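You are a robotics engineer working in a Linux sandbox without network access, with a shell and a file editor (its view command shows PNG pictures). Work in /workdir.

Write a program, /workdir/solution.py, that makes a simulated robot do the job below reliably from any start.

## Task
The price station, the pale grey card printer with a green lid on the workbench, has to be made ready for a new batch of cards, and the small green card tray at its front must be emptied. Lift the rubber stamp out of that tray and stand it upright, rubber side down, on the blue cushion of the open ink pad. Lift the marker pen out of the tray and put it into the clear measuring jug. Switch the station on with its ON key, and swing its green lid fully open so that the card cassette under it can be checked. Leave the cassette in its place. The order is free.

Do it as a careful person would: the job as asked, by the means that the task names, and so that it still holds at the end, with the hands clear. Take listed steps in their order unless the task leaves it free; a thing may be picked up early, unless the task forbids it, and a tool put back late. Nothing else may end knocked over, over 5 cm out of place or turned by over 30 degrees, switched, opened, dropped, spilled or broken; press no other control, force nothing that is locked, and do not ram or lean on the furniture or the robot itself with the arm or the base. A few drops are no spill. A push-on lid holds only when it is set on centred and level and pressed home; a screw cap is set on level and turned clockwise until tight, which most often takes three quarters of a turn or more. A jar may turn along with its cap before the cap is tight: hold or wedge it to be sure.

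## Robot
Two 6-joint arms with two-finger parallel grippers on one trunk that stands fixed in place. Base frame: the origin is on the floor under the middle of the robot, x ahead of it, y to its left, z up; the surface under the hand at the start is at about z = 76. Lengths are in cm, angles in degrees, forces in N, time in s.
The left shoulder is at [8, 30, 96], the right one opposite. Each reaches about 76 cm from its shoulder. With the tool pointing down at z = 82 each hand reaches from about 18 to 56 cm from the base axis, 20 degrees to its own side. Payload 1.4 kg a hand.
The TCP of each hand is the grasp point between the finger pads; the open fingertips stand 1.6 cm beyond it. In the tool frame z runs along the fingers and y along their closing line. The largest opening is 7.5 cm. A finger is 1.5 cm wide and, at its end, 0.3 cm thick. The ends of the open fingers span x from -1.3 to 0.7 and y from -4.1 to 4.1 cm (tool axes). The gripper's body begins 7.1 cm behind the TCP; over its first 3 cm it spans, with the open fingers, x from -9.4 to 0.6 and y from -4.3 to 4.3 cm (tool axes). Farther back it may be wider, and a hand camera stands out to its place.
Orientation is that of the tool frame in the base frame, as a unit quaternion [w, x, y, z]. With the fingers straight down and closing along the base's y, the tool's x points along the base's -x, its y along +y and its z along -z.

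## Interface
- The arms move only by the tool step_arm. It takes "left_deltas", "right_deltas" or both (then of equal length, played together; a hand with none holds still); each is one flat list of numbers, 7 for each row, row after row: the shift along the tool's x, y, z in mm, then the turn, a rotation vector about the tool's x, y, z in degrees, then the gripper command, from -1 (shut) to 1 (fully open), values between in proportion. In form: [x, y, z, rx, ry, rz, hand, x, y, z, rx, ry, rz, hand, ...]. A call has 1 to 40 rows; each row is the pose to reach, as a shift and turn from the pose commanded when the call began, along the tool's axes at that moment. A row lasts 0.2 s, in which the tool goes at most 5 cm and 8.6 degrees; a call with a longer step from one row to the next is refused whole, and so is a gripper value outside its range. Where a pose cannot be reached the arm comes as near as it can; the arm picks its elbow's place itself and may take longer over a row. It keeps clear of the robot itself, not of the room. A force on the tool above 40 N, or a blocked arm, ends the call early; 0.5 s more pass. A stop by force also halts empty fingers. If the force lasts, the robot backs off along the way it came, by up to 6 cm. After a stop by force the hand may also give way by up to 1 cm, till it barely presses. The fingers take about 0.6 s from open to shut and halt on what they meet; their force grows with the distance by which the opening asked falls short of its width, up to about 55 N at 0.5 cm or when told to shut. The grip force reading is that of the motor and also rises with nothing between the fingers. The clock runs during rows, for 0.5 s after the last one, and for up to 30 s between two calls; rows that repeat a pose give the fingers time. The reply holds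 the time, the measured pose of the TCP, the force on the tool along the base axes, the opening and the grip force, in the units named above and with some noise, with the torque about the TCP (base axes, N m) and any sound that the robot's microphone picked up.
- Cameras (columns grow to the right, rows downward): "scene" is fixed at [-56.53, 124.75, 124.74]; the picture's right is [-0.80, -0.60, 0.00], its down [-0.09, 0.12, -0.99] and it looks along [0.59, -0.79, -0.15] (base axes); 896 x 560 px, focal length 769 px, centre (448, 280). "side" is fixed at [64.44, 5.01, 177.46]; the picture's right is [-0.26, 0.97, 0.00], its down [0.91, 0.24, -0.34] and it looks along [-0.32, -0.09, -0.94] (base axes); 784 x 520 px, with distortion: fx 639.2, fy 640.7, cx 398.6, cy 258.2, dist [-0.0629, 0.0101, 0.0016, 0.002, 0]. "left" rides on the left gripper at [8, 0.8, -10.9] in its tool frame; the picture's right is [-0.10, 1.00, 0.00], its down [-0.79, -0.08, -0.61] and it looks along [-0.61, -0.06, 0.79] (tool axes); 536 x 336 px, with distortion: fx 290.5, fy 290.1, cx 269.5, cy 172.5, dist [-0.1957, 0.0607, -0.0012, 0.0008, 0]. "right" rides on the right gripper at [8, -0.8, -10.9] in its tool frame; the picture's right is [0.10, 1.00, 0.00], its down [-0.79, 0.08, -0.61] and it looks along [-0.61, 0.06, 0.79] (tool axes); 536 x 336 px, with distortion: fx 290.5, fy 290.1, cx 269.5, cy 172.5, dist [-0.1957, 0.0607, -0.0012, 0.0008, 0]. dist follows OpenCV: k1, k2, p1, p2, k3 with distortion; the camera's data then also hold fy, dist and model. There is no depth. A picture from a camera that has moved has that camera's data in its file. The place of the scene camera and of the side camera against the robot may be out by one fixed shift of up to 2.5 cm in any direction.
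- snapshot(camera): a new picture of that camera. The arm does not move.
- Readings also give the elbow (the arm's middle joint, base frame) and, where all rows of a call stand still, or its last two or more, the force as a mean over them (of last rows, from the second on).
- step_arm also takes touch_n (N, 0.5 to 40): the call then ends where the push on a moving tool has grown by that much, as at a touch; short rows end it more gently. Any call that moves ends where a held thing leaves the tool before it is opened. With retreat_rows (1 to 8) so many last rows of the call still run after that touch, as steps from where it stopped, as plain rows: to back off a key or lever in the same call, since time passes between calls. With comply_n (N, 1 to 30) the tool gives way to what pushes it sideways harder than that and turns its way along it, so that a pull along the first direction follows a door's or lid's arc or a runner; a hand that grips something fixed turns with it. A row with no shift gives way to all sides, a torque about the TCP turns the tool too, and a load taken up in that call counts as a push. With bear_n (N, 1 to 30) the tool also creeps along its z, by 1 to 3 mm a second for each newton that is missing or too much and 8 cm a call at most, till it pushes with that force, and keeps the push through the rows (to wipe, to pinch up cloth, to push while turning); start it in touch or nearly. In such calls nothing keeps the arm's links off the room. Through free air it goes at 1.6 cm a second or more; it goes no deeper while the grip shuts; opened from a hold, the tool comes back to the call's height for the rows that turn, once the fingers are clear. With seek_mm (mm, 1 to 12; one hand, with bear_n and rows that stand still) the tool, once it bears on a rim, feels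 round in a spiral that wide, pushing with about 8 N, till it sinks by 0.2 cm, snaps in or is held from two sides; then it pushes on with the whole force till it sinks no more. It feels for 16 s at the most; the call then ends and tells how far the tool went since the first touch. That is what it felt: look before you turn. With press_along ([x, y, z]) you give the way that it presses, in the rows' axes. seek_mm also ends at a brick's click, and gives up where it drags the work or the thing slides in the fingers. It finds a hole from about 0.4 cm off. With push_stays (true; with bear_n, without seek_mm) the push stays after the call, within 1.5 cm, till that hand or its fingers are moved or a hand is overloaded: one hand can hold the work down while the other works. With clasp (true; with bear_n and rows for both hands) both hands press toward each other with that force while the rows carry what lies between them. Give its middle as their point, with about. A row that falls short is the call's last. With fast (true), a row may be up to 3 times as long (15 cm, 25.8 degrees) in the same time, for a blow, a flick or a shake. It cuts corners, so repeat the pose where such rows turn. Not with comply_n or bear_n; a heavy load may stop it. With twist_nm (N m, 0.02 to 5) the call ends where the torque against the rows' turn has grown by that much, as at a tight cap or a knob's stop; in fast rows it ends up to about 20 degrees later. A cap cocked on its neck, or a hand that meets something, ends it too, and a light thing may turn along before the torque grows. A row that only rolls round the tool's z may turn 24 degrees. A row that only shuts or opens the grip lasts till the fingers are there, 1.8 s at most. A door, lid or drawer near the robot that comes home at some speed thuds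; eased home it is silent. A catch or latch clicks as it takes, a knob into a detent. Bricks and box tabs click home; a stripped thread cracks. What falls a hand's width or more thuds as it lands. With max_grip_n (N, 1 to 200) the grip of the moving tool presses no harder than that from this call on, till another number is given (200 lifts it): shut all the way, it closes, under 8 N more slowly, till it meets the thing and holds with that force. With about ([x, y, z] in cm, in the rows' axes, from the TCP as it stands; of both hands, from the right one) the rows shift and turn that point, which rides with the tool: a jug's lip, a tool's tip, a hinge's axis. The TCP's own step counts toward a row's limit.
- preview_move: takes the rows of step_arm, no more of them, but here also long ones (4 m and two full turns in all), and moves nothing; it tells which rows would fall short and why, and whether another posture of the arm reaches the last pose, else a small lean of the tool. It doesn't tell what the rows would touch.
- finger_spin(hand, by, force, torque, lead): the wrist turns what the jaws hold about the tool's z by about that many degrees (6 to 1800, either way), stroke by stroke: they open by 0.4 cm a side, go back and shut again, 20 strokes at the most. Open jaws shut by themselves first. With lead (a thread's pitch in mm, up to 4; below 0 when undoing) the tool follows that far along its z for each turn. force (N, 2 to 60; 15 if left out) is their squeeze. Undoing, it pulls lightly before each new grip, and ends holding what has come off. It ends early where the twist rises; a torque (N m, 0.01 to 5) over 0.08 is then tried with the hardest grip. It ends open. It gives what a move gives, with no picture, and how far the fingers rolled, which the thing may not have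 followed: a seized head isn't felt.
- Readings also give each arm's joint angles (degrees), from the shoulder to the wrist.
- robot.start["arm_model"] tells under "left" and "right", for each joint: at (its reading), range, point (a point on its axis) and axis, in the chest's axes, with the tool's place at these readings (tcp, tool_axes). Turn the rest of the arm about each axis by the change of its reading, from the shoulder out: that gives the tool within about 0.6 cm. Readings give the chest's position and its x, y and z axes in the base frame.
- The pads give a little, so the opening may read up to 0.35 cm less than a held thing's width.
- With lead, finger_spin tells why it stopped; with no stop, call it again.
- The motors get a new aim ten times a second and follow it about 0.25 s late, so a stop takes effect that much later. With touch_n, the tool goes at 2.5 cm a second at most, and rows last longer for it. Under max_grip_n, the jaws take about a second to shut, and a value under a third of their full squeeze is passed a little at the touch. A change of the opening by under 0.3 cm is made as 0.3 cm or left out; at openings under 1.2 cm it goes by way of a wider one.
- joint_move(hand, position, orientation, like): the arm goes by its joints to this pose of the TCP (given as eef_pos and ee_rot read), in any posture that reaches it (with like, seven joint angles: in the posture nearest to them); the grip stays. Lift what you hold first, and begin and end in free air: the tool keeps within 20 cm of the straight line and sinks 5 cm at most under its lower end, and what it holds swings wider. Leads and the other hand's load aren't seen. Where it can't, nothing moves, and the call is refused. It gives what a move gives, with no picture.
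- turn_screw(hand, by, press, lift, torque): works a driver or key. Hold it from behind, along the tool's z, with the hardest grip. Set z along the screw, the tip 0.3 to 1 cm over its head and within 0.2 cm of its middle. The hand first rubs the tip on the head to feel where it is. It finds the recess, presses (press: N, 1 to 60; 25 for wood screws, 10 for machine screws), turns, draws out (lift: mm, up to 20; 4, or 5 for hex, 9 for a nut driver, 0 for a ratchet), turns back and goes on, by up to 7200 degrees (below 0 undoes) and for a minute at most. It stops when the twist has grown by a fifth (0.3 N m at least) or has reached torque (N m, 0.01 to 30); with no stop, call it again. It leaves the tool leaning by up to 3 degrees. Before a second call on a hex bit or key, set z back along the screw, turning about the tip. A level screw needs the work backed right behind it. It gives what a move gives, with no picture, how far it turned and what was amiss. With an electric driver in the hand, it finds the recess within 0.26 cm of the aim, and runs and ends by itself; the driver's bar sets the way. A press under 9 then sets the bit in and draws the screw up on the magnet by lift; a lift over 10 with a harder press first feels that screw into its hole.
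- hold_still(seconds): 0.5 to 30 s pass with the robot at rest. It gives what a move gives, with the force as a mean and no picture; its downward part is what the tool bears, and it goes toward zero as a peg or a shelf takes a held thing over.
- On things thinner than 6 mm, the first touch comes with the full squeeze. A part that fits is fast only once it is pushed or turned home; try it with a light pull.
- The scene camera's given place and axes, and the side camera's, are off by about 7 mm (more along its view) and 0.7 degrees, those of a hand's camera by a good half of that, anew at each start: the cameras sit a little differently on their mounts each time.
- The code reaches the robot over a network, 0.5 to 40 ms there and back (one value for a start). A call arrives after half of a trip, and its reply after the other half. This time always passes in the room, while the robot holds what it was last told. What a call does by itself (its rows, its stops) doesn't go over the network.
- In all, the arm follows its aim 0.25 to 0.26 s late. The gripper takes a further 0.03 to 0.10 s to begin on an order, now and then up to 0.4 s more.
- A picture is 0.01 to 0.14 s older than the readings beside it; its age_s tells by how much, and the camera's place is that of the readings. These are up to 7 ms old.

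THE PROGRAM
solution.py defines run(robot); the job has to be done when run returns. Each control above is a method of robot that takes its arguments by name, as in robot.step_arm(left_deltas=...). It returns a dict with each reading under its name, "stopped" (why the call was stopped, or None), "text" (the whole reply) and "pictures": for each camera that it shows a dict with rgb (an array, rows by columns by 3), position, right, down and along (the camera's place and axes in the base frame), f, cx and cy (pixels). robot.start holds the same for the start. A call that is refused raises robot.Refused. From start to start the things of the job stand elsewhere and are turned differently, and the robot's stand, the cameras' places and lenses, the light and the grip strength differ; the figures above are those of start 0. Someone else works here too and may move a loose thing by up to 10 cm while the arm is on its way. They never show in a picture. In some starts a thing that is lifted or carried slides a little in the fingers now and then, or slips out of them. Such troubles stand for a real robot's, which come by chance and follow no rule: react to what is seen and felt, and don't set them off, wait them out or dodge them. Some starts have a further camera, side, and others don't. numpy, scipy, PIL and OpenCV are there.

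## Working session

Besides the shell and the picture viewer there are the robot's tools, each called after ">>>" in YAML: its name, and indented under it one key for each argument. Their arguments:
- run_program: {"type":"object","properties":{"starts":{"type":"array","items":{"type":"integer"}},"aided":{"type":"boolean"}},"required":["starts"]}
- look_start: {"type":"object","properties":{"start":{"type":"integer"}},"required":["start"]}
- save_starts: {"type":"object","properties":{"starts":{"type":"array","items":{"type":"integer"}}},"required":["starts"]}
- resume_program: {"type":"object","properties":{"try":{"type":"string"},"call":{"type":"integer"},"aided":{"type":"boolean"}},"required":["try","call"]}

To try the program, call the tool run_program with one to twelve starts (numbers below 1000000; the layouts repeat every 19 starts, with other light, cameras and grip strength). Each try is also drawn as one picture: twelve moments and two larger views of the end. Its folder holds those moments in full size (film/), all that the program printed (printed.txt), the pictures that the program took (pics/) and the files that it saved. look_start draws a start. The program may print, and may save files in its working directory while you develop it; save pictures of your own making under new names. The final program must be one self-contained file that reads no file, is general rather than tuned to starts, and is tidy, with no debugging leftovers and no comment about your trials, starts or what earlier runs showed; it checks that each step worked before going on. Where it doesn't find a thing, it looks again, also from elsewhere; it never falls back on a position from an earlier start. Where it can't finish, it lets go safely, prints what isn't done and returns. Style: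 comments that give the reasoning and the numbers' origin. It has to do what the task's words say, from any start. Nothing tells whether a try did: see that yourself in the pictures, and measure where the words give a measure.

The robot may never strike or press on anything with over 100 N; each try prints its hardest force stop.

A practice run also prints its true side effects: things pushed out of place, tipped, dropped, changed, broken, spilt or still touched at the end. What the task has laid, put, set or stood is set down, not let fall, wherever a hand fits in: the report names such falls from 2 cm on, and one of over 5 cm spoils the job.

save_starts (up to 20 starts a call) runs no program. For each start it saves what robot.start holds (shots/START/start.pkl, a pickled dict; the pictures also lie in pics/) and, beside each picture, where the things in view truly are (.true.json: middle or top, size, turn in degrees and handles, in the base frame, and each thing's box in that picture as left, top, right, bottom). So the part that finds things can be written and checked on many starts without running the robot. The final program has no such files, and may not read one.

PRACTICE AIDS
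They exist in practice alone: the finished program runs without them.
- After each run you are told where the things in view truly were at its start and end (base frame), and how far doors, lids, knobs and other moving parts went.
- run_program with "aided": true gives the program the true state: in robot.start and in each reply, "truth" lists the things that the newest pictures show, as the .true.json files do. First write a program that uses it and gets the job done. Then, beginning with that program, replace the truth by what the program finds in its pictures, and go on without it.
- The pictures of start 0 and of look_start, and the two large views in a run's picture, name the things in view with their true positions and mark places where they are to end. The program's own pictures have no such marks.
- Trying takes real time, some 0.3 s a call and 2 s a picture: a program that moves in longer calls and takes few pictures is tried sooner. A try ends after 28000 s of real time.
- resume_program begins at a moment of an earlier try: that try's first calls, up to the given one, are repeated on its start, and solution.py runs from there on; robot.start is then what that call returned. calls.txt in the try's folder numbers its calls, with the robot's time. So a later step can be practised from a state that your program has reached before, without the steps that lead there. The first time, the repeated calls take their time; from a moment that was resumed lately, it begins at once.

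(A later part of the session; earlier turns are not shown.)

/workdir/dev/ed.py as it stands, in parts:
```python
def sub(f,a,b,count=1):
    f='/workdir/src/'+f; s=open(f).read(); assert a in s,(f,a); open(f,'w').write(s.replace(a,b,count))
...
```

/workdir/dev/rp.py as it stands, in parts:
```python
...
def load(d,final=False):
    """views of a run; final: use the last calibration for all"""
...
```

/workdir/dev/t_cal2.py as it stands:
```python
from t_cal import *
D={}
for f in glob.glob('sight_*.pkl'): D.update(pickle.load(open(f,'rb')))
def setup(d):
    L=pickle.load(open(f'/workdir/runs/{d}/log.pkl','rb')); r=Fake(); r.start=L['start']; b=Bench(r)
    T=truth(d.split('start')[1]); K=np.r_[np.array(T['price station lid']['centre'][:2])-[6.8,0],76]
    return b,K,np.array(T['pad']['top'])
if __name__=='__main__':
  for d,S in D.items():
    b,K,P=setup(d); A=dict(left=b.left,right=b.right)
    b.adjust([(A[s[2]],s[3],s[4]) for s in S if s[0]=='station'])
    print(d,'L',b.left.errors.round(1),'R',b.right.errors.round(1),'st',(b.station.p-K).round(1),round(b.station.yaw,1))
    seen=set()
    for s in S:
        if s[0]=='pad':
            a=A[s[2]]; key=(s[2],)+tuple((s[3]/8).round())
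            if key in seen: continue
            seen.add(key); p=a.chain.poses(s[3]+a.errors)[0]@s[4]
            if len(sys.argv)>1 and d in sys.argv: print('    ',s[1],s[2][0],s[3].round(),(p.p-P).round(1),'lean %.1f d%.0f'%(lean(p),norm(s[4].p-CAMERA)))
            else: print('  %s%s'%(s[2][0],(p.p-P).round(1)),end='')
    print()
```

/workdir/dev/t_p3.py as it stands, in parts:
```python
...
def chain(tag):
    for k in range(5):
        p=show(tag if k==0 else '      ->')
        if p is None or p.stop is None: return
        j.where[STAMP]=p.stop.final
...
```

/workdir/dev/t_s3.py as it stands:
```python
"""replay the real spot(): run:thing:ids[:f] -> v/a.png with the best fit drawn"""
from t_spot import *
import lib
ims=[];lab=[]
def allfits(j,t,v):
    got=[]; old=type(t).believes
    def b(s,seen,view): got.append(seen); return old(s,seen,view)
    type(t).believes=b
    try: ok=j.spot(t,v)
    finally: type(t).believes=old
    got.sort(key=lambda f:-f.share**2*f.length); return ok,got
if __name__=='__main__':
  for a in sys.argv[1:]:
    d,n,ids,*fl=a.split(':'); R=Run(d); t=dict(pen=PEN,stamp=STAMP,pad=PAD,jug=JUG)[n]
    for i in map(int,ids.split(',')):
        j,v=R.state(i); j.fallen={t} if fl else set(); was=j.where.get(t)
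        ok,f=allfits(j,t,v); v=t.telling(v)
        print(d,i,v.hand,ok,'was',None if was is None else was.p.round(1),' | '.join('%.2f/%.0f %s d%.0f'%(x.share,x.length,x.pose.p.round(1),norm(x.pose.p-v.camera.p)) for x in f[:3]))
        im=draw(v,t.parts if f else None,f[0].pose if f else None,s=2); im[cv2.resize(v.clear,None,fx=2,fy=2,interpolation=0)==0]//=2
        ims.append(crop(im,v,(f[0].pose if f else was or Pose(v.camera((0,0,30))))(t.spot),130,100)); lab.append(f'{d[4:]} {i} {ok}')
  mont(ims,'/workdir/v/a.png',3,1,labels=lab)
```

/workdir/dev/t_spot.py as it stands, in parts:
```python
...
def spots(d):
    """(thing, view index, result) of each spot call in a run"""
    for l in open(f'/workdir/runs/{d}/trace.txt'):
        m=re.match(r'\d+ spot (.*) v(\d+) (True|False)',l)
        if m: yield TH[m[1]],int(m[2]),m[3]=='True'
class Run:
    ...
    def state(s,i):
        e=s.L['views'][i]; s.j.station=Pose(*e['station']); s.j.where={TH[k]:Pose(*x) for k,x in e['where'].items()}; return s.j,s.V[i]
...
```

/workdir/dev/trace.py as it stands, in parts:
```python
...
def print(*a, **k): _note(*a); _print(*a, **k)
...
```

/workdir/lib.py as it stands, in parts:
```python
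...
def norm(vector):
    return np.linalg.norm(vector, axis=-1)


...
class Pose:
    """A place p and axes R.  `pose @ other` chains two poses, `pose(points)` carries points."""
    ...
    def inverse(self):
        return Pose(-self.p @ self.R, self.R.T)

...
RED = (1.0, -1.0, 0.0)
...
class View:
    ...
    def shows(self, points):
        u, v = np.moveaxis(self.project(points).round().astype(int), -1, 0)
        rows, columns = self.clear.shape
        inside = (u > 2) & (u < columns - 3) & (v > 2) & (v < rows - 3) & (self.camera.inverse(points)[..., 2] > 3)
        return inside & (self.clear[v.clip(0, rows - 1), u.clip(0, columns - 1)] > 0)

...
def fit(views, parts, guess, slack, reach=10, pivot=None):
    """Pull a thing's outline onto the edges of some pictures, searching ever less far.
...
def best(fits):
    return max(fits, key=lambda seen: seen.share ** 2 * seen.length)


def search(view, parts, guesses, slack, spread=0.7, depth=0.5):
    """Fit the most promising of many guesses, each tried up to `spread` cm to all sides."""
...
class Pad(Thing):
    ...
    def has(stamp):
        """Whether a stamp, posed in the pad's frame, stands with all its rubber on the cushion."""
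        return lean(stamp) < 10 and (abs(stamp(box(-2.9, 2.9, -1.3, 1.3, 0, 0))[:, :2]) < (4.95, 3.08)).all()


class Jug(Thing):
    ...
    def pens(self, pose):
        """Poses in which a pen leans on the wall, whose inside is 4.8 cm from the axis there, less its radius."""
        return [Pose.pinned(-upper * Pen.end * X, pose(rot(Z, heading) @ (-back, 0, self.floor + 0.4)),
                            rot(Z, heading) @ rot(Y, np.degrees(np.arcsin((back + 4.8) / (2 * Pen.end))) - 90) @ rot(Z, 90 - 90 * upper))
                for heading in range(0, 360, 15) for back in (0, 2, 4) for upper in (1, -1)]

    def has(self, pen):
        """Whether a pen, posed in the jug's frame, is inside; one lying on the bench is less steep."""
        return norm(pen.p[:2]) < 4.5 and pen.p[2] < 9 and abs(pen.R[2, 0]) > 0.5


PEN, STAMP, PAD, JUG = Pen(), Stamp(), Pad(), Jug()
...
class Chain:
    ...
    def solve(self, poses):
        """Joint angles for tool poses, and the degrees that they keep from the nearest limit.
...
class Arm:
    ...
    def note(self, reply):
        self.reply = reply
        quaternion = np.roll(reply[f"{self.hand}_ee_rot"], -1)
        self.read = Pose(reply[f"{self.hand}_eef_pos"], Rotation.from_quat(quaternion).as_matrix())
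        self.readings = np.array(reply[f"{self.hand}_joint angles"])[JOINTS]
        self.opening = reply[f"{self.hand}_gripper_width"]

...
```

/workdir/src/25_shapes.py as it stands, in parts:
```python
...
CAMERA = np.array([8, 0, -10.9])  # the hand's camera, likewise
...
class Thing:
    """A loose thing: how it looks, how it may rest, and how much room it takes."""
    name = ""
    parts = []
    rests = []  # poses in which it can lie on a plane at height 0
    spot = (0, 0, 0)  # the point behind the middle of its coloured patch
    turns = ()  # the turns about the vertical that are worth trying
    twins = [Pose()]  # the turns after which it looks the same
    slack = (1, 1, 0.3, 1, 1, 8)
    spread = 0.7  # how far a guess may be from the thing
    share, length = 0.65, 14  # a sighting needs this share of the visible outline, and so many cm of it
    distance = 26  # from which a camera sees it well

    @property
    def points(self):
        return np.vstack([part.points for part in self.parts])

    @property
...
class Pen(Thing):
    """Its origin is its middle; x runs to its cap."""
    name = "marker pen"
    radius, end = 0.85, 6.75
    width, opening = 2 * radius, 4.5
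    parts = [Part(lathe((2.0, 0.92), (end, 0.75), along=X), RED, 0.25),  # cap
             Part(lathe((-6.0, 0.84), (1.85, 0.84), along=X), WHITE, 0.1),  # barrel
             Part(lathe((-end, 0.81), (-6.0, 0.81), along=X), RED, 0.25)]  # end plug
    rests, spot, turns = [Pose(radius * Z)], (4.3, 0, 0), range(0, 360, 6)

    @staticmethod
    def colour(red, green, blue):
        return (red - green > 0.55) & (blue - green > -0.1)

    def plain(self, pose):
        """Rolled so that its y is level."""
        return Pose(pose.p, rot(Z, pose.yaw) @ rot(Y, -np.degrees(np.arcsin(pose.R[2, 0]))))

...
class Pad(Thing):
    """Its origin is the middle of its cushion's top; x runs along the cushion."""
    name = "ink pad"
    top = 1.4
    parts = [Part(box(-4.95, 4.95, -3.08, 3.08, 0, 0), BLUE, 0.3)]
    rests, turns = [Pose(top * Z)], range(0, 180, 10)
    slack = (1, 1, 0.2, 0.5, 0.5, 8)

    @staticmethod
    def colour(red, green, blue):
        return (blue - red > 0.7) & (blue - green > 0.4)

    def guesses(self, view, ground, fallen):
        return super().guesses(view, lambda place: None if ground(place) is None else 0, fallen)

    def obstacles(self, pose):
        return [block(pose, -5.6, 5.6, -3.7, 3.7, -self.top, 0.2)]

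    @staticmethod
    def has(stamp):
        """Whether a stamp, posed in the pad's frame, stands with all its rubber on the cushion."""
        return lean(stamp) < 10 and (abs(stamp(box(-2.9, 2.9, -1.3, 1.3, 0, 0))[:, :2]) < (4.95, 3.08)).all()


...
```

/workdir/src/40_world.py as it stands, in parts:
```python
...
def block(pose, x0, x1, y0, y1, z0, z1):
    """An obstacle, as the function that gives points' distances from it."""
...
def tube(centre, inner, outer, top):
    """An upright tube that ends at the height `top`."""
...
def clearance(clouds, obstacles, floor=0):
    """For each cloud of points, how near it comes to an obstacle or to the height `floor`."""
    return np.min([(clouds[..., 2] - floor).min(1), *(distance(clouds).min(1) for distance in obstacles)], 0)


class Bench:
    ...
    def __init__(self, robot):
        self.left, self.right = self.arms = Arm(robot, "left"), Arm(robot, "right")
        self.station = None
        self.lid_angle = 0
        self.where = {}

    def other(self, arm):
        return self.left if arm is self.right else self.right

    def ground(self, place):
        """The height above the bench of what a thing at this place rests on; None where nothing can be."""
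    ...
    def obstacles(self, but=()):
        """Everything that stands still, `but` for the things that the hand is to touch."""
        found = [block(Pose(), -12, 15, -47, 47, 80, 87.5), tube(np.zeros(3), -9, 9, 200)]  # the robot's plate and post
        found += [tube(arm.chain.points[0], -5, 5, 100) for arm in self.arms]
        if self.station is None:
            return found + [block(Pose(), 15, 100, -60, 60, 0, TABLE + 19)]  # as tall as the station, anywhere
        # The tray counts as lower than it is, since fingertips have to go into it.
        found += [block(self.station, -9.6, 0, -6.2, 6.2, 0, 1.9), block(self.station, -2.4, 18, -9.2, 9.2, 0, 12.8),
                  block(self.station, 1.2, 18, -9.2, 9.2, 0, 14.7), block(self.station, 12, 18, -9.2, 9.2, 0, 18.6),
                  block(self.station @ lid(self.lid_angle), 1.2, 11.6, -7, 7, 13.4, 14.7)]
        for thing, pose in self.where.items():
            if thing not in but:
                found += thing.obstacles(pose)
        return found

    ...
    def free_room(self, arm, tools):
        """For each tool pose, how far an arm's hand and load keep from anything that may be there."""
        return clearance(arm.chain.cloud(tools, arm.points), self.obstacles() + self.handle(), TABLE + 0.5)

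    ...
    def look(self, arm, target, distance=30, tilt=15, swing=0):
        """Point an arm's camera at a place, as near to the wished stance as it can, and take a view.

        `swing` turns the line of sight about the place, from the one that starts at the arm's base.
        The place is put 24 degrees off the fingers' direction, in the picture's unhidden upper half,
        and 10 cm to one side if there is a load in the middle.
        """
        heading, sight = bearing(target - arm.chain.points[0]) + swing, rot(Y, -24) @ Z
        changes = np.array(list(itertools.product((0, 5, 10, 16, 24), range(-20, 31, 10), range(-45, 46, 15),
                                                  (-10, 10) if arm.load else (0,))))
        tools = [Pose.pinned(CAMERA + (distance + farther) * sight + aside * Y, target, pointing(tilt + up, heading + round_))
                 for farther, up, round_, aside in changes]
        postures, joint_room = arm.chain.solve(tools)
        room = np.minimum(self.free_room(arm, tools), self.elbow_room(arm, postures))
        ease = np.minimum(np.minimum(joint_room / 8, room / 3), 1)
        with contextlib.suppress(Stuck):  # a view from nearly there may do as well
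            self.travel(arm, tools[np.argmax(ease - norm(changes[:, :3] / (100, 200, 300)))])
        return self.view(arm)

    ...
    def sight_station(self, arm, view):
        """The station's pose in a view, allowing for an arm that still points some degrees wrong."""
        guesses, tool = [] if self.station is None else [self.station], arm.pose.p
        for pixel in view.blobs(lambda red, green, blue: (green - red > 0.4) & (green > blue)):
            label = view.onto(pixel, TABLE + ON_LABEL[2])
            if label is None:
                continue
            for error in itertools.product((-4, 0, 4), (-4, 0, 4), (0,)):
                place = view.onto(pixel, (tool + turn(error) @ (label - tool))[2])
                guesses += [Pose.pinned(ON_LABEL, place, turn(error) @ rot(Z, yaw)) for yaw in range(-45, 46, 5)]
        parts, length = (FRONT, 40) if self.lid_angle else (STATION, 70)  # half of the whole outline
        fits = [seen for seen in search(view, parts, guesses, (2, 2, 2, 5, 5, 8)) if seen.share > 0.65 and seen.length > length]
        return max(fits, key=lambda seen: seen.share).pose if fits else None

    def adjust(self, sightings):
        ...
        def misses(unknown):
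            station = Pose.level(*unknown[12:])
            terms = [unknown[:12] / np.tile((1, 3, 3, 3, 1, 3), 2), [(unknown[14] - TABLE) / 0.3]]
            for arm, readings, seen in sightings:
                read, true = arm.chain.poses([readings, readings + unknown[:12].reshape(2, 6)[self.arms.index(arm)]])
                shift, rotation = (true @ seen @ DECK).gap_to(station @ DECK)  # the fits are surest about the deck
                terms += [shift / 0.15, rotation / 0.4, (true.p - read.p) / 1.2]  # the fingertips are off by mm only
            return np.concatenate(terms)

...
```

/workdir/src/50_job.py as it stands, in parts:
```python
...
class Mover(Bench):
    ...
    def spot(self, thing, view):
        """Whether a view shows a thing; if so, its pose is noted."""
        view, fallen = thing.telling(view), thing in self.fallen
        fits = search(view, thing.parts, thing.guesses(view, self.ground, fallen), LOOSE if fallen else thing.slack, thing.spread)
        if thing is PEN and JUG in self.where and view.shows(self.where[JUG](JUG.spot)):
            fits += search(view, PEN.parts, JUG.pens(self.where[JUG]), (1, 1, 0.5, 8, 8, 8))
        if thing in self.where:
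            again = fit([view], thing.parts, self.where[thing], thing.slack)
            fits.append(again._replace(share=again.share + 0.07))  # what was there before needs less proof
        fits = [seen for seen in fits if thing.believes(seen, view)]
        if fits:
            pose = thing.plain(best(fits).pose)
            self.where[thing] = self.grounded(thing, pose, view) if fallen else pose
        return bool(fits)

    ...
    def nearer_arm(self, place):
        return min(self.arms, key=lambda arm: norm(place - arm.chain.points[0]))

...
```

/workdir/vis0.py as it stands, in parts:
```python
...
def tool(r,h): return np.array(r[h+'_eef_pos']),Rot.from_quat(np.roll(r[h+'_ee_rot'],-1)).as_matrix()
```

```bash
cd /workdir/dev; cat > t_sl.py <<'EOF'
from t_s3 import *
runs='026_start5 026_start12 026_start16 026_start17 026_start18 026_start8 025_start13 025_start14 025_start15 014_start10 014_start7 014_start9'.split()
n=sys.argv[1]; t=dict(pen=PEN,stamp=STAMP,pad=PAD)[n]; opts=eval(sys.argv[2]); cnt=np.zeros(len(opts),int)
for d in runs:
    R=Run(d)
    for th,i,res in spots(d):
        if th is not t: continue
        row=[]
        for k,sl in enumerate(opts):
            t.slack=sl; j,v=R.state(i); j.fallen=set(); ok,f=allfits(j,t,v); row.append((ok,j.where[t].p.round(1) if ok else '',f[0].share if f else 0)); cnt[k]+=ok
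        if len({r[0] for r in row})>1 or (row[0][0] and max(norm(r[1]-row[0][1]) for r in row)>.45) or (not row[0][0] and row[0][2]>.4):
            print(d,i,v.hand[0],' | '.join('%s %.2f'%(r[1],r[2]) for r in row),flush=True)
print(n,cnt)
EOF
export OMP_NUM_THREADS=1
python3 t_sl.py pad "[(1,1,.2,.5,.5,8),(1,1,.6,1,1,8),(1.5,1.5,1.2,1.5,1.5,8)]" > /tmp/a1.txt 2>&1 &
python3 t_sl.py stamp "[(1,1,.3,1,1,8),(1,1,.6,1,1,8),(1.5,1.5,1.2,1.5,1.5,8)]" > /tmp/a2.txt 2>&1; wait; cat /tmp/a1.txt /tmp/a2.txt
```

```text
026_start5 7 l  0.41 |  0.43 |  0.51
026_start5 26 l  0.49 | [29.3 15.1 75.7] 0.99 | [29.4 15.1 75.7] 0.99
026_start5 27 l  0.55 | [29.8 15.1 75.9] 0.99 | [29.8 15.1 75.9] 0.99
026_start5 28 l  0.50 |  0.50 |  0.60
026_start5 31 l  0.46 | [29.4 15.1 75.7] 0.99 | [29.4 15.1 75.7] 0.99
026_start5 32 l  0.48 | [29.8 15.1 76. ] 0.99 | [29.8 15.1 75.9] 1.00
026_start5 33 l  0.48 |  0.49 |  0.60
026_start5 40 l  0.50 | [30.  14.9 76.1] 0.89 | [30.  14.9 76. ] 0.89
026_start5 41 l  0.42 | [29.4 15.2 75.8] 0.83 | [29.4 15.2 75.7] 0.83
026_start5 42 l  0.49 | [29.8 15.  75.9] 0.88 | [29.8 15.  75.9] 0.88
026_start5 43 l  0.47 |  0.47 |  0.57
026_start5 65 l  0.39 | [29.5 15.  75.6] 0.83 | [29.5 15.  75.6] 0.83
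026_start5 66 l  0.43 | [29.3 15.1 75.7] 0.85 | [29.4 15.1 75.7] 0.85
026_start5 67 l  0.48 | [29.8 15.1 76. ] 0.87 | [29.8 15.1 75.9] 0.87
026_start5 68 l  0.48 |  0.48 |  0.62
026_start12 21 r  1.07 |  1.07 |  1.07
026_start16 25 r  0.67 |  0.75 |  0.72
026_start17 33 r  0.63 | [27.7 13.  77.6] 0.71 | [27.7 13.  77.6] 0.71
026_start18 47 l  0.64 |  0.64 |  0.64
026_start18 48 l  0.60 |  0.61 |  0.61
026_start18 49 l  0.48 |  0.50 |  0.50
026_start8 27 r  0.78 |  0.80 |  0.80
025_start13 8 l  0.43 |  0.43 |  0.43
025_start13 31 r  1.03 |  1.03 |  1.03
025_start14 8 r  0.99 |  0.99 |  0.99
025_start14 33 r  1.04 |  1.04 |  1.04
025_start15 24 r  0.74 |  0.74 |  0.74
014_start10 25 r  0.46 |  0.67 |  0.69
014_start7 7 l  0.42 |  0.42 |  0.42
014_start7 8 r [31.4 22.8 77.5] 1.00 | [31.3 22.4 77.9] 1.00 | [31.3 22.  78.2] 1.00
014_start7 25 r  0.74 |  0.76 |  0.76
014_start9 8 r  1.00 |  1.00 |  1.00
014_start9 26 r  0.69 |  0.68 |  0.77
pad [66 77 77]
026_start5 39 l  0.64 | [29.4 14.6 75.6] 0.92 | [29.5 14.5 75.4] 0.93
026_start5 40 l [29.5 14.6 76.8] 0.78 | [29.9 14.6 75.8] 0.96 | [30.1 14.6 75.4] 0.98
026_start5 65 l [29.2 14.8 75.9] 0.90 | [29.4 14.6 75.6] 0.99 | [29.5 14.6 75.4] 0.99
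026_start17 36 l [27.6 13.8 76.7] 0.74 | [28.1 13.5 76.1] 0.83 | [28.1 13.4 75.9] 0.88
026_start18 33 l  0.68 |  0.68 |  0.68
026_start18 34 l  0.45 |  0.46 |  0.47
026_start18 36 r [22.4 20.9 77.3] 0.71 | [22.3 21.3 77.2] 0.71 | [22.3 22.5 76.4] 0.79
026_start18 47 l [22.6 20.5 76.9] 0.89 | [22.7 20.4 76.5] 0.95 | [22.8 20.4 76.2] 1.01
026_start8 30 l [32.9 19.9 76.9] 0.84 | [33.  19.8 76.7] 0.96 | [33.1 19.8 76.4] 0.98
025_start13 31 r [43.1 -8.8 75.8] 0.80 | [43.2 -8.5 75.6] 0.79 | [43.3 -8.4 75.5] 0.79
025_start13 37 l [38.2 40.3 77.5] 0.85 | [38.1 40.3 77.6] 0.86 | [39.2 40.6 76.6] 0.80
stamp [65 66 66]
```

```bash
cd /workdir/dev; python3 t_s3.py 026_start18:stamp:33,34,35,36 026_start18:pad:47,48,49,50,51
```

```text
026_start18 33 left False was [22.3 20.9 77.7] 0.68/16 [50.6  5.8 77.6] d59 | 0.53/14 [21.7 21.  77.5] d34 | 0.34/8 [21.  22.  80.7] d31
026_start18 34 left False was [22.3 20.9 77.7] 0.45/11 [21.7 21.2 77.5] d37 | 0.40/9 [22.2 21.4 79.4] d35 | 0.35/9 [21.9 21.1 77.3] d37
026_start18 35 left False was [22.3 20.9 77.7] 0.23/8 [42.2 33.1 77.5] d42 | 0.19/6 [41.4 35.  77.5] d42 | 0.19/6 [44.5 35.3 79.4] d42
026_start18 36 right True was [22.3 20.9 77.7] 0.71/23 [22.4 20.9 77.3] d50 | 0.71/23 [22.4 20.9 77.3] d50 | 0.69/22 [22.4 20.8 77.3] d50
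026_start18 47 left False was [22.2 20.5 77.6] 0.64/18 [21.9 20.4 77.5] d34 | 0.28/9 [22.7 23.  77.4] d34 | 0.27/9 [22.7 23.  77.4] d34
026_start18 48 left False was [22.2 20.5 77.6] 0.60/17 [21.9 20.4 77.4] d32 | 0.34/11 [ 21.2 -48.9  77.5] d84 | 0.33/10 [ 21.2 -48.5  77.5] d84
026_start18 49 left False was [22.2 20.5 77.6] 0.48/13 [22.  20.4 77.5] d34 | 0.23/8 [22.9 23.  77.4] d35 | 0.22/7 [22.9 22.9 77.4] d35
026_start18 50 left False was [22.2 20.5 77.6] 0.00/0 [69.8  9.9 77.4] d61 | 0.00/0 [69.8  9.9 77.4] d61 | 0.00/0 [69.8 10.6 77.4] d61
026_start18 51 right True was [22.2 20.5 77.6] 0.83/24 [22.2 20.6 77.5] d50 | 0.77/25 [22.2 20.6 77.4] d50 | 0.77/25 [22.2 20.6 77.4] d50
```

View /workdir/v/a.png

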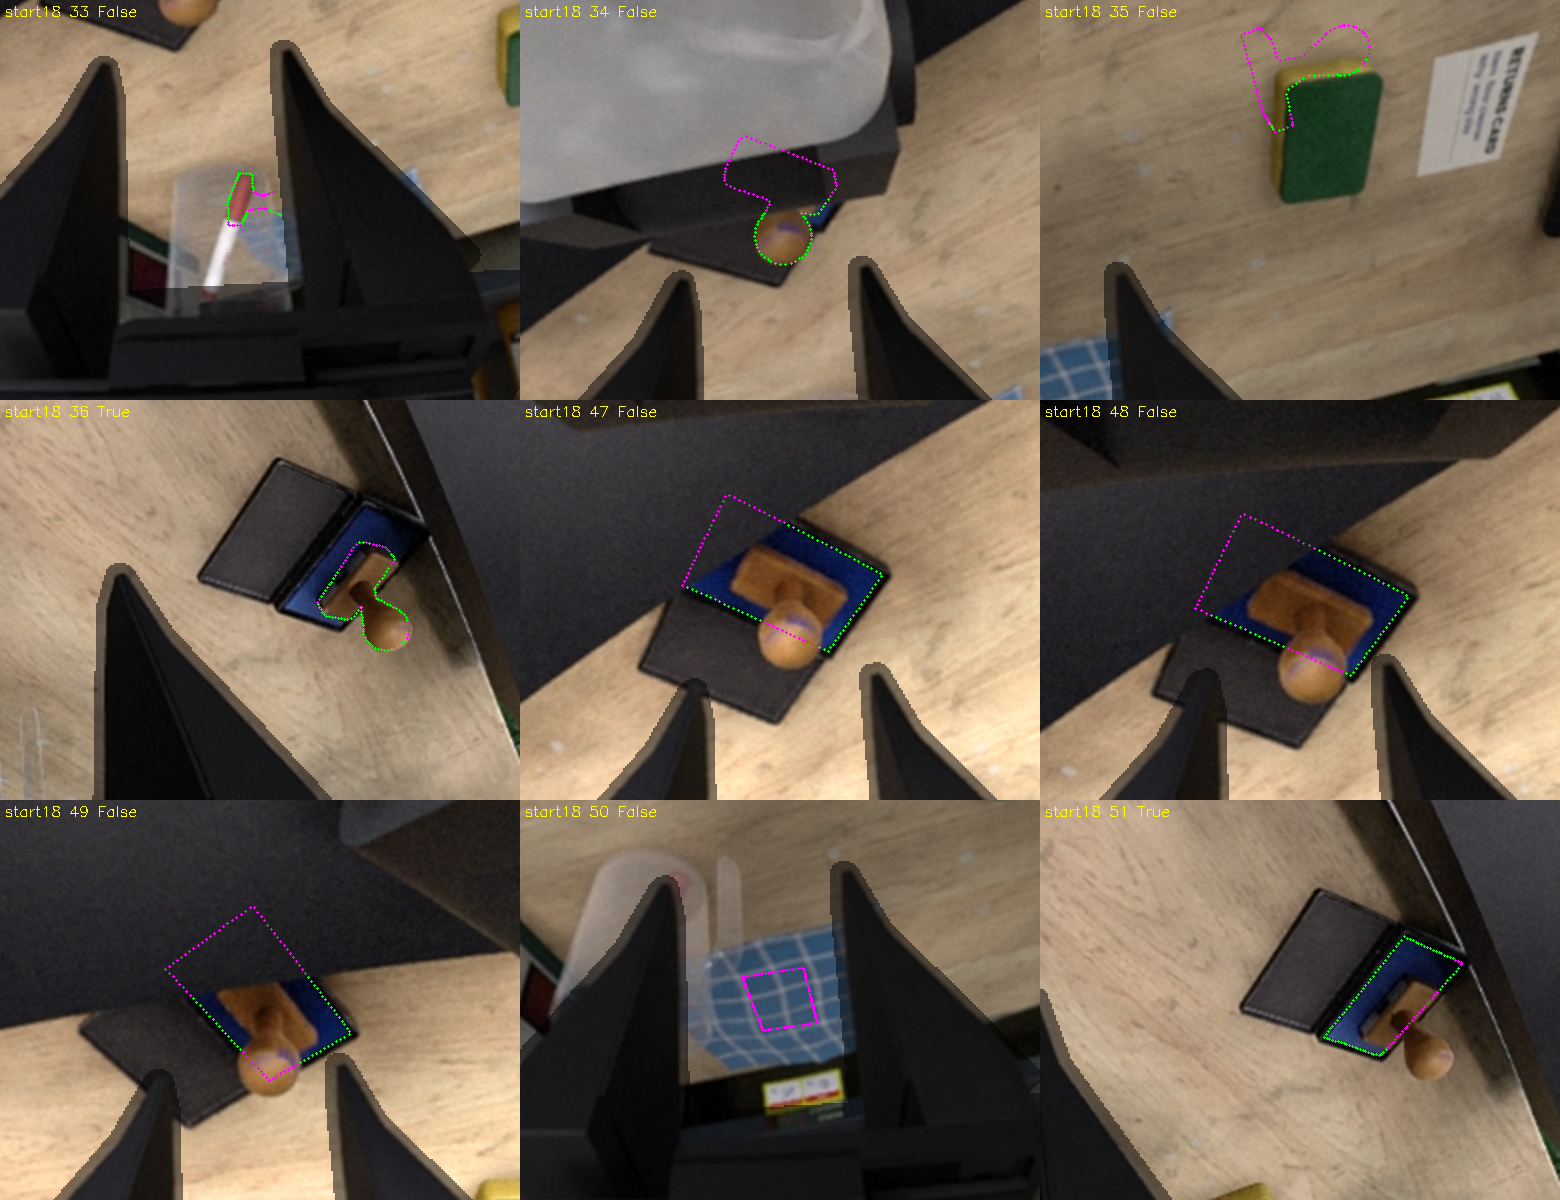

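```bash
cd /workdir/dev; cat > t_veil.py <<'EOF'
"""pen-in-jug fits with lower steps: views after the pen went in vs. before"""
from t_spot import *
runs=sys.argv[1:]
opts=[(.25,.1),(.1,.07),(.06,.05),(.04,.04)]
for d in runs:
    R=Run(d); tr=open(f'/workdir/runs/{d}/trace.txt').read()
    first=None
    for i,e in enumerate(R.L['views']):
        w=e['where']
        if 'marker pen' in w and 'measuring jug' in w and JUG.has(Pose(*w['measuring jug']).inverse@Pose(*w['marker pen'])): first=i; break
    for i,e in enumerate(R.L['views']):
        if 'measuring jug' not in e['where'] or e['station'] is None or any(l[0]=='marker pen' for l in e.get('loads',{}).values()): continue
        j,v=R.state(i)
        if not v.shows(j.where[JUG](JUG.spot)) or norm(j.where[JUG](JUG.spot)-v.camera.p)>52: continue
        row=[]
        for r,w in opts:
            parts=[p._replace(step=r if p.shade==RED else w) for p in PEN.parts]
            f=best(search(v,parts,JUG.pens(j.where[JUG]),(1,1,.5,8,8,8))); row.append('%.2f/%2.0f'%(f.share,f.length))
        print('IN ' if first is not None and i>=first else 'out',d[1:3]+'_'+d[9:],i,v.hand[0],'d%.0f'%norm(j.where[JUG](JUG.spot)-v.camera.p),*row,flush=True)
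EOF
export OMP_NUM_THREADS=1
python3 t_veil.py 026_start5 026_start12 026_start16 026_start17 025_start13 > /tmp/a1.txt 2>&1 &
python3 t_veil.py 026_start18 026_start8 025_start14 025_start15 014_start10 014_start7 014_start9 > /tmp/a2.txt 2>&1; wait; cat /tmp/a1.txt /tmp/a2.txt | grep ^IN; cat /tmp/a1.txt /tmp/a2.txt | grep -v ^IN | sort -k8 | tail -12;  cat /tmp/a1.txt /tmp/a2.txt | grep -vc ^IN
```

```text
IN  26_5 24 l d31 0.83/30 0.82/29 0.85/30 0.85/30
IN  26_5 25 r d50 0.49/ 8 0.30/ 9 0.30/10 0.32/10
IN  26_5 26 l d40 0.20/ 5 0.20/ 6 0.27/ 9 0.33/10
IN  26_5 28 l d43 0.43/12 0.74/22 0.80/24 0.80/24
IN  26_5 31 l d40 0.20/ 5 0.21/ 6 0.29/ 9 0.46/12
IN  26_5 33 l d44 0.49/14 0.76/22 0.85/23 0.85/23
IN  26_5 39 l d41 0.19/ 5 0.31/12 0.33/13 0.40/15
IN  26_5 41 l d39 0.18/ 5 0.21/ 6 0.25/ 7 0.33/10
IN  26_5 43 l d43 0.47/12 0.74/20 0.74/20 0.73/21
IN  26_5 51 l d30 0.59/20 0.60/20 0.61/21 0.60/21
IN  26_5 52 l d37 0.55/20 0.74/26 0.77/25 0.77/25
IN  26_5 53 l d44 0.46/12 0.79/22 0.78/22 0.78/22
IN  26_5 56 l d44 0.44/16 0.69/25 0.69/25 0.73/25
IN  26_5 58 r d47 0.61/20 0.69/23 0.69/23 0.69/23
IN  26_5 59 l d36 0.62/22 0.81/28 0.81/29 0.80/28
IN  26_5 61 l d29 0.63/22 0.67/24 0.67/24 0.63/22
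IN  26_5 62 l d46 0.18/ 6 0.21/ 7 0.62/22 0.31/12
IN  26_5 65 l d41 0.19/ 5 0.51/11 0.39/12 0.43/13
IN  26_5 66 l d40 0.16/ 5 0.28/ 9 0.33/10 0.51/14
IN  26_5 68 l d44 0.50/14 0.78/22 0.79/22 0.84/23
IN  26_12 20 l d31 0.68/18 0.81/27 0.85/28 0.91/30
IN  26_12 21 r d45 0.59/15 0.72/19 0.74/19 0.75/20
IN  26_12 22 r d47 0.64/ 8 0.74/ 9 0.77/ 9 0.77/ 9
IN  26_12 27 r d48 0.61/13 0.75/16 0.79/16 0.79/16
IN  26_12 28 r d31 0.48/16 0.64/20 0.66/20 0.67/20
IN  26_12 29 r d31 0.46/11 0.58/15 0.59/15 0.60/15
IN  26_12 30 r d47 0.50/19 0.69/26 0.72/27 0.72/27
IN  26_12 32 r d48 0.47/18 0.69/26 0.73/27 0.72/27
IN  26_12 33 l d29 0.84/23 0.86/24 0.87/25 0.88/25
IN  26_16 21 l d31 0.94/28 0.95/28 0.95/28 0.95/28
IN  26_16 24 r d49 0.54/20 0.72/27 0.74/28 0.74/28
IN  26_16 25 r d35 0.61/17 0.69/23 0.73/24 0.74/24
IN  26_16 26 r d43 0.54/18 0.70/25 0.71/25 0.71/25
IN  26_16 27 r d36 0.59/14 0.64/19 0.65/19 0.66/19
IN  26_16 34 l d33 0.80/30 0.89/35 0.97/38 0.98/38
IN  26_16 35 l d44 0.65/13 0.91/18 0.91/18 0.91/18
IN  26_17 20 l d30 0.52/17 0.69/22 0.77/25 0.85/28
IN  26_17 21 l d32 0.56/21 0.63/24 0.75/28 0.77/29
IN  26_17 22 l d39 0.56/20 0.65/25 0.73/28 0.81/31
IN  26_17 24 l d42 0.52/15 0.65/23 0.71/26 0.70/25
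IN  26_17 25 l d41 0.34/13 0.60/22 0.67/26 0.67/26
IN  26_17 27 r d39 0.61/24 0.80/32 0.79/31 0.79/31
IN  26_17 28 l d30 0.65/25 0.77/29 0.80/31 0.84/32
IN  26_17 29 r d49 0.76/25 0.77/25 0.77/25 0.77/26
IN  26_17 30 r d38 0.59/22 0.65/25 0.66/25 0.67/26
IN  26_17 33 r d32 0.49/ 9 0.59/13 0.59/13 0.61/13
IN  26_17 35 r d31 0.76/12 0.90/13 0.90/13 0.90/13
IN  26_17 39 r d41 0.83/14 0.83/14 0.83/14 0.83/14
IN  26_17 41 r d41 0.65/19 0.71/21 0.71/21 0.72/21
IN  26_17 42 l d30 0.56/15 0.67/19 0.73/21 0.84/24
IN  26_17 43 l d32 0.67/20 0.66/24 0.77/28 0.82/30
IN  25_13 23 l d31 0.72/18 0.88/35 0.89/35 0.92/36
IN  25_13 24 r d48 0.49/15 0.63/20 0.65/20 0.66/20
IN  25_13 25 l d42 0.37/14 0.60/23 0.62/24 0.61/23
IN  25_13 26 l d44 0.60/24 0.96/38 0.97/38 0.98/39
IN  25_13 30 r d38 0.48/18 0.69/26 0.69/26 0.69/26
IN  25_13 32 l d41 0.34/12 0.56/21 0.57/22 0.54/19
IN  25_13 34 l d38 0.35/13 0.67/25 0.56/21 0.57/21
IN  25_13 36 l d38 0.37/14 0.48/18 0.40/15 0.42/16
IN  25_13 37 l d42 0.50/17 0.67/25 0.69/26 0.64/22
IN  25_13 45 l d28 0.46/17 0.83/33 0.84/33 0.84/33
IN  25_13 46 l d31 0.65/25 0.87/33 0.87/33 0.88/33
IN  25_13 47 l d44 0.61/24 0.95/38 0.96/38 0.96/38
IN  25_13 49 l d49 0.86/15 0.98/17 0.98/17 0.98/17
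IN  25_13 50 l d34 0.59/23 0.92/35 0.92/35 0.92/35
IN  25_13 51 l d42 0.40/14 0.63/23 0.65/24 0.66/25
IN  26_18 22 l d31 0.59/22 0.89/33 0.90/34 0.90/34
IN  26_18 23 l d34 0.51/16 0.60/19 0.71/23 0.82/26
IN  26_18 25 r d47 0.60/15 0.67/17 0.76/18 0.77/19
IN  26_18 27 r d43 0.45/14 0.70/20 0.71/20 0.71/20
IN  26_18 29 r d35 0.43/16 0.71/27 0.72/27 0.72/27
IN  26_18 30 r d44 0.58/18 0.79/24 0.79/24 0.79/24
IN  26_18 32 r d43 0.60/18 0.81/25 0.83/24 0.83/24
IN  26_18 36 r d46 0.44/16 0.66/23 0.73/26 0.74/27
IN  26_18 37 r d30 0.41/15 0.70/27 0.71/27 0.72/27
IN  26_18 38 r d29 0.40/15 0.70/26 0.71/27 0.71/27
IN  26_18 39 r d45 0.46/15 0.70/27 0.71/27 0.71/27
IN  26_18 41 r d45 0.39/15 0.70/26 0.70/27 0.70/27
IN  26_18 42 l d33 0.51/19 0.56/21 0.71/27 0.76/29
IN  26_18 43 l d40 0.59/22 0.71/27 0.78/31 0.86/32
IN  26_8 23 l d31 0.99/28 0.99/28 0.99/28 0.99/28
IN  26_8 27 r d43 0.66/25 0.74/28 0.74/28 0.74/28
IN  26_8 28 r d40 0.61/21 0.74/26 0.77/27 0.77/27
IN  26_8 29 r d43 0.65/25 0.80/30 0.80/30 0.80/30
IN  26_8 31 r d38 0.73/17 0.79/19 0.79/19 0.79/19
IN  26_8 32 r d38 0.76/16 0.83/18 0.83/18 0.83/18
IN  26_8 36 l d28 0.96/28 0.98/28 0.98/28 0.98/28
IN  25_14 25 l d32 0.81/29 0.84/29 0.84/29 0.84/29
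IN  25_14 46 l d30 0.85/28 0.82/30 0.84/29 0.84/29
IN  25_15 20 l d30 0.69/17 0.69/17 0.82/20 0.82/20
IN  25_15 21 r d44 0.55/19 0.75/26 0.75/26 0.75/26
IN  25_15 24 r d29 0.64/15 0.88/20 0.88/20 0.88/20
IN  25_15 25 r d31 0.48/10 0.71/14 0.71/14 0.78/16
IN  25_15 26 r d28 0.70/11 1.00/15 1.00/15 1.00/15
IN  25_15 30 r d46 0.48/19 0.79/31 0.79/31 0.79/31
IN  25_15 32 r d47 0.50/20 0.80/32 0.80/32 0.80/32
IN  25_15 34 r d45 0.55/21 0.71/26 0.73/27 0.73/27
IN  25_15 35 l d31 0.64/24 0.64/24 0.74/28 0.78/29
IN  25_15 36 l d38 0.63/24 0.89/34 0.94/36 0.94/36
IN  25_15 37 l d44 0.63/24 0.87/33 0.93/35 0.94/35
IN  14_10 20 l d31 0.52/20 0.81/31 0.80/30 0.81/30
IN  14_10 21 l d33 0.66/25 0.93/36 0.96/37 0.96/37
IN  14_10 25 r d24 0.42/12 0.56/14 0.60/14 0.63/17
IN  14_10 27 r d24 0.40/11 0.55/13 0.59/14 0.61/16
IN  14_10 34 l d32 0.55/22 0.77/30 0.78/31 0.79/31
IN  14_10 35 l d33 0.64/24 0.87/33 0.96/36 0.95/35
IN  14_7 21 l d31 0.91/28 0.97/30 0.97/30 0.96/30
IN  14_7 26 l d40 0.81/31 0.87/33 0.88/33 0.88/33
IN  14_7 34 l d28 0.83/26 0.88/27 0.86/27 0.86/27
IN  14_9 21 l d30 0.61/23 0.83/33 0.91/34 0.93/34
IN  14_9 22 l d33 0.73/18 0.89/35 0.88/35 0.87/34
IN  14_9 23 r d45 0.58/23 0.74/29 0.77/30 0.76/30
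IN  14_9 25 r d43 0.58/22 0.77/30 0.77/30 0.77/30
IN  14_9 30 r d33 0.55/10 0.57/11 0.57/11 0.57/11
IN  14_9 33 r d47 0.44/17 0.65/25 0.71/27 0.71/27
IN  14_9 35 r d47 0.45/17 0.67/25 0.71/27 0.71/27
IN  14_9 36 l d28 0.53/21 0.80/32 0.80/32 0.80/32
IN  14_9 37 l d30 0.66/25 0.86/32 0.87/33 0.87/33
out 26_17 10 l d40 0.21/ 7 0.25/ 9 0.37/ 9 0.37/ 9
out 26_8 15 l d35 0.12/ 4 0.27/10 0.29/11 0.36/14
out 26_12 9 l d46 0.23/ 8 0.28/10 0.31/11 0.32/12
out 25_13 18 l d33 0.24/ 9 0.28/10 0.35/13 0.33/12
out 14_9 12 l d47 0.28/ 9 0.29/ 8 0.15/ 5 0.17/ 6
out 14_7 16 l d34 0.31/ 8 0.29/10 0.40/14 0.40/11
out 14_9 16 l d33 0.24/ 9 0.30/10 0.45/16 0.45/16
out 26_5 10 l d46 0.19/ 6 0.31/10 0.27/ 9 0.33/11
out 25_15 15 l d34 0.24/ 9 0.31/11 0.35/12 0.38/13
out 25_15 9 l d44 0.23/ 8 0.32/11 0.39/13 0.41/14
out 26_8 9 l d52 0.14/ 3 0.33/ 7 0.47/10 0.45/10
out 26_17 11 r d47 0.14/ 5 0.40/15 0.40/15 0.43/16
49
```

```bash
cd /workdir/dev; cp -r ../src ../src_ctx6; cat > /tmp/e1.py <<'EOF'
import sys; sys.path.insert(0,'/workdir/dev')
from ed import *
sub('25_shapes.py','''RED, 0.25)]  # end plug
''','''RED, 0.25)]  # end plug
    veiled = [part._replace(step=0.05) for part in parts]  # as it looks through the jug's milky wall
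''')
sub('50_job.py','search(view, PEN.parts, JUG.pens','search(view, PEN.veiled, JUG.pens')
sub('25_shapes.py','''    slack = (1, 1, 0.3, 1, 1, 8)
''','''    slack = (1, 1, 0.5, 1, 1, 8)  # as for fit(): what is left of an arm's errors, and the steps between guesses
''')
sub('25_shapes.py','''    slack = (1, 1, 0.2, 0.5, 0.5, 8)
''','')
sub('40_world.py','''                terms += [shift / 0.15, rotation / 0.4, (true.p - read.p) / 1.2]  # the fingertips are off by mm only
''','''                miss = np.append(shift / 0.15, rotation / 0.4)
                size = miss @ miss / 6 + 1e-9
                terms.append(miss * np.sqrt(np.log1p(size) / size))  # Cauchy's loss, so that one bad fit cannot rule
                terms.append((true.p - read.p) / 1.2)  # the fingertips are off by mm only
''')
sub('40_world.py','if seen.share > 0.65 and seen.length > length]','if seen.share > 0.7 and seen.length > length]')
sub('40_world.py','''        self.where = {}

''','''        self.where = {}
        # The robot's own plate, post and shoulders, as obstacles.
        self.trunk = [block(Pose(), -12, 15, -47, 47, 80, 87.5), tube(np.zeros(3), -9, 9, 200),
                      *(tube(arm.chain.points[0], -5, 5, 100) for arm in self.arms)]

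''')
sub('40_world.py','''        found = [block(Pose(), -12, 15, -47, 47, 80, 87.5), tube(np.zeros(3), -9, 9, 200)]  # the robot's plate and post
        found += [tube(arm.chain.points[0], -5, 5, 100) for arm in self.arms]
''','''        found = list(self.trunk)
''')
sub('40_world.py','''        ease = np.minimum(np.minimum(joint_room / 8, room / 3), 1)
''','''        ease = np.minimum(np.minimum(joint_room / 8, room / 3), 1)
        sights = np.array([np.linspace(tool(CAMERA), target, 12) for tool in tools])
        ease -= 0.5 * (1 - clearance(sights, self.trunk) / 5).clip(0, 1)  # the trunk would hide some of the place
''')
EOF
python3 /tmp/e1.py; cd ..; ./build.sh dev/log.py dev/trace.py; cd dev; cat > t_look.py <<'EOF'
from t_spot import *
R=Run('026_start18'); j,v=R.state(33); goal=[]
j.travel=lambda a,t: goal.append(t); j.view=lambda a:None
j.right.note(R.L['views'][47]['reply'])
for p in [(22.2,20.6),(19,25),(22,30),(26,35),(20,12),(22,0),(20,-20),(24,-30),(30,13)]:
    p=np.r_[p,78.]
    for a in j.arms:
        row=[]
        for st in [(26,15,0),(34,5,25)]:
            j.look(a,p,*st); t=goal[-1]; c=t(CAMERA); s=np.linspace(c,p,30)[None]
            row.append('cam%s d%.0f sight %.1f joint %.0f room %.1f'%(c.round(),norm(c-p),clearance(s,j.trunk)[0],a.chain.solve([t])[1][0],j.free_room(a,[t])[0]))
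        print(p[:2],a.hand[0],'*' if a is j.nearer_arm(p) else ' ',' | '.join(row))
EOF
python3 t_look.py; python3 t_cal2.py | grep -A1 -E "026_start5|025_start15"
```

```text
[22.2 20.6] l * cam[ 16.  27. 103.] d26 sight 4.8 joint 25 room 3.0 | cam[ 14.  14. 110.] d34 sight 4.6 joint 8 room 7.5
[22.2 20.6] r   cam[17.  5. 98.] d26 sight 4.7 joint 29 room 4.1 | cam[ 25.  -1. 104.] d34 sight 7.4 joint 19 room 9.3
[19. 25.] l * cam[ 13.  33. 107.] d31 sight 1.9 joint 10 room 3.7 | cam[ 12.  17. 110.] d34 sight 1.8 joint 3 room 3.2
[19. 25.] r   cam[26.  3. 98.] d31 sight 4.4 joint 36 room 6.3 | cam[ 24.  -0. 100.] d34 sight 4.4 joint 37 room 7.0
[22. 30.] l * cam[ 16.  24. 103.] d26 sight 4.6 joint 24 room 3.2 | cam[ 16.  15. 108.] d34 sight 5.1 joint 6 room 5.0
[22. 30.] r   cam[22.  3. 94.] d31 sight 7.0 joint 61 room 3.3 | cam[ 27.   1. 104.] d39 sight 7.3 joint 26 room 10.3
[26. 35.] l * cam[ 18.  33. 103.] d26 sight 7.4 joint 25 room 5.2 | cam[ 13.  25. 108.] d34 sight 5.6 joint 12 room 5.7
[26. 35.] r   cam[17.  6. 97.] d36 sight 5.7 joint 57 room 4.0 | cam[ 22.   2. 107.] d44 sight 9.6 joint 22 room 7.9
[20. 12.] l * cam[ 22.  31. 102.] d31 sight 5.2 joint 23 room 4.9 | cam[ 15.  28. 108.] d34 sight 3.3 joint 14 room 6.4
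[20. 12.] r   cam[19. -4. 98.] d26 sight 4.5 joint 40 room 4.4 | cam[ 22.  -4. 108.] d34 sight 5.1 joint 10 room 6.6
[22.  0.] l * cam[ 18.  19. 102.] d31 sight 5.2 joint 35 room 4.5 | cam[ 16.  15. 108.] d34 sight 4.8 joint 18 room 5.2
[22.  0.] r   cam[ 18. -16.  98.] d26 sight 5.2 joint 44 room 5.3 | cam[ 21. -16. 108.] d34 sight 6.7 joint 17 room 7.6
[ 20. -20.] l   cam[ 20.  -0. 102.] d31 sight 4.9 joint 27 room 4.5 | cam[ 22.   1. 104.] d34 sight 5.1 joint 22 room 6.5
[ 20. -20.] r * cam[ 19. -28. 103.] d26 sight 4.5 joint 25 room 4.8 | cam[ 20. -36. 108.] d34 sight 5.0 joint 8 room 5.9
[ 24. -30.] l   cam[ 23. -10.  95.] d26 sight 8.7 joint 31 room 4.5 | cam[ 19.  -5. 100.] d34 sight 6.6 joint 36 room 5.1
[ 24. -30.] r * cam[ 14. -30. 107.] d31 sight 5.1 joint 12 room 6.4 | cam[ 11. -41. 108.] d34 sight 4.6 joint 9 room 5.4
[30. 13.] l * cam[17. 22. 98.] d26 sight 7.3 joint 33 room 4.0 | cam[ 14.  16. 108.] d34 sight 8.6 joint 17 room 8.8
[30. 13.] r   cam[22. -1. 98.] d26 sight 10.5 joint 36 room 9.8 | cam[ 28.  -8. 104.] d34 sight 14.4 joint 24 room 13.2
026_start5 L [-0.2  0.4  0.1  0.2  1.9 -2.2] R [ 0.6 -2.4  2.1 -3.5  0.2  4.2] st [ 0.6  0.6 -0.1] 1.3
  r[-0.6 -0.6  0.8]  l[-0.2  0.8 -0. ]  l[-0.2  0.6 -0.2]  l[-0.3  0.5 -0.1]  r[-0.6 -0.4  0.6]  r[ 0.5 -0.1  0.9]  l[-0.2  0.4  0.1]  l[-0.6  0.9 -0.2]  r[-0.1 -0.3  0.9]
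--
025_start15 L [-0.4  1.3 -1.7  2.3 -0.4 -2.6] R [ 0.4 -2.1  2.2 -2.5 -1.  -2.4] st [-0.1 -0.  -0.2] 0.3
  l[-0.6  0.2  0.5]  r[-0.3 -0.5  0.5]  r[-0.6 -0.6  0.8]  l[-0.3 -0.1  0.1]  r[ 0.  -0.5  0.7]  l[-0.3 -0.1  0.1]  l[-0.4 -0.   0.2]
```

```bash
cd /workdir/dev; cat calls.py | head -30; python3 calls.py 026_start5 144 151 right | cut -c1-260; sed -n 36,39p ../runs/026_start5/trace.txt | cut -c1-250;  sed -n 46,47p ../runs/026_start5/trace.txt | cut -c1-250; python3 - <<'EOF'
import pickle
L=pickle.load(open('/workdir/runs/026_start5/log.pkl','rb'))
for n,k,kw,r in L['calls']:
    if 145<=n<=150: print(n,k,list(kw),[l for l in r['text'].split('\n') if 'reach' in l or 'short' in l or 'limit' in l])
print(L['start']['arm_model']['right']['range'])
EOF
```

```text
from rp import *
d=sys.argv[1]; a,z=int(sys.argv[2]),int(sys.argv[3])
L=pickle.load(open(f'/workdir/runs/{d}/log.pkl','rb')); b,V=load(d)
for n,k,kw,r in L['calls']:
    if a<=n<=z:
        hs=[h for h in('left','right') if h+'_deltas' in kw] or sys.argv[4:5] or ['right']; h=hs[0]
        arm=getattr(b,h); arm.note(r); arm.errors=L['errors'][h]; P=b.station.inverse@arm.pose
        rows=np.array(kw.get(h+'_deltas',[0]*7)).reshape(-1,7)
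        print(n,k[:4],h[0],len(rows),'t%.1f'%r['clock'],'tcp',P.p,'tip',P((0.65,0,1.6)),'tilt%.0f'%np.degrees(np.arcsin(-P.R[2,0])),'F',r[h+'_ft_force'],'w',arm.opening,'q',arm.readings.round(0),r['stopped'] or '',' '.join(l for l in r['text'].split('\n') if 'heard' in l or 'reach' in l)[:90])
145 step r 2 t282.9 tcp [-30.38   7.02  25.49] tip [-30.78   6.73  23.83] tilt5 F [-2.8, -1.7, -1.6] w 6.5 q [38. 17. 78. 84. 90. -4.]  
146 step r 14 t283.9 tcp [-29.34   7.89  27.96] tip [-29.66   7.65  26.28] tilt9 F [-3.0, -2.2, -1.1] w 6.5 q [38. 18. 70. 87. 90. -4.]  right hand out of reach, approached as far as the arm can: row 2 (row 2: joint 4 at its en
147 step r 15 t284.8 tcp [-28.51   8.47  29.02] tip [-28.77   8.28  27.32] tilt11 F [-3.3, -2.8, -2.7] w 6.5 q [38. 18. 67. 88. 90. -4.]  right hand out of reach, approached as far as the arm can: row 1 (row 1: joint 4 at its en
148 step r 17 t285.8 tcp [-27.19   9.48  30.52] tip [-27.36   9.36  28.81] tilt15 F [-5.3, -5.5, -5.7] w 6.5 q [38. 20. 61. 88. 90. -4.]  right hand out of reach, approached as far as the arm can: row 2 (row 2: joint 4 at its en
149 step r 10 t288.5 tcp [-12.13  -3.08  17.92] tip [-12.32  -3.13  16.2 ] tilt16 F [-0.3, 0.5, 1.2] w 6.5 q [13. 36. 67. 65. 90. -4.]  
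150 hold r 1 t289.5 tcp [-12.13  -3.08  17.92] tip [-12.32  -3.13  16.2 ] tilt16 F [-0.8, 0.1, 1.5] w 6.5 q [13. 36. 67. 65. 90. -4.]  
144 arrived rubber stamp False -37.4 -13.7 0.9
144 plan rubber stamp 0.99 right -0.5 0.0 6.1 None
Looking again: the right arm does not get where it should.
151 spot rubber stamp v30 True 54.9 -18.1 78.1 3.1 0.7
165 plan rubber stamp 0.96 right -0.5 0.0 6.1 None
169 spot rubber stamp v35 True 55.1 -18.4 78.3 2.4 0.5
145 step_arm ['right_deltas', 'max_grip_n'] []
146 step_arm ['right_deltas'] ['right hand out of reach, approached as far as the arm can: row 2 (row 2: joint 4 at its end (1 is at the shoulder); short by 2.7 cm and 3.0 degrees)']
147 step_arm ['right_deltas'] ['right hand out of reach, approached as far as the arm can: row 1 (row 1: joint 4 at its end (1 is at the shoulder); short by 1.0 cm and 1.0 degrees)']
148 step_arm ['right_deltas'] ['right hand out of reach, approached as far as the arm can: row 2 (row 2: joint 4 at its end (1 is at the shoulder); short by 2.3 cm and 3.0 degrees)']
149 step_arm ['right_deltas'] []
150 hold_still ['seconds'] []
[[-148.0, 173.0], [-88.0, 118.0], [0.0, 0.0], [2.0, 175.0], [-88.0, 88.0], [2.0, 178.0], [-118.0, 118.0]]
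```

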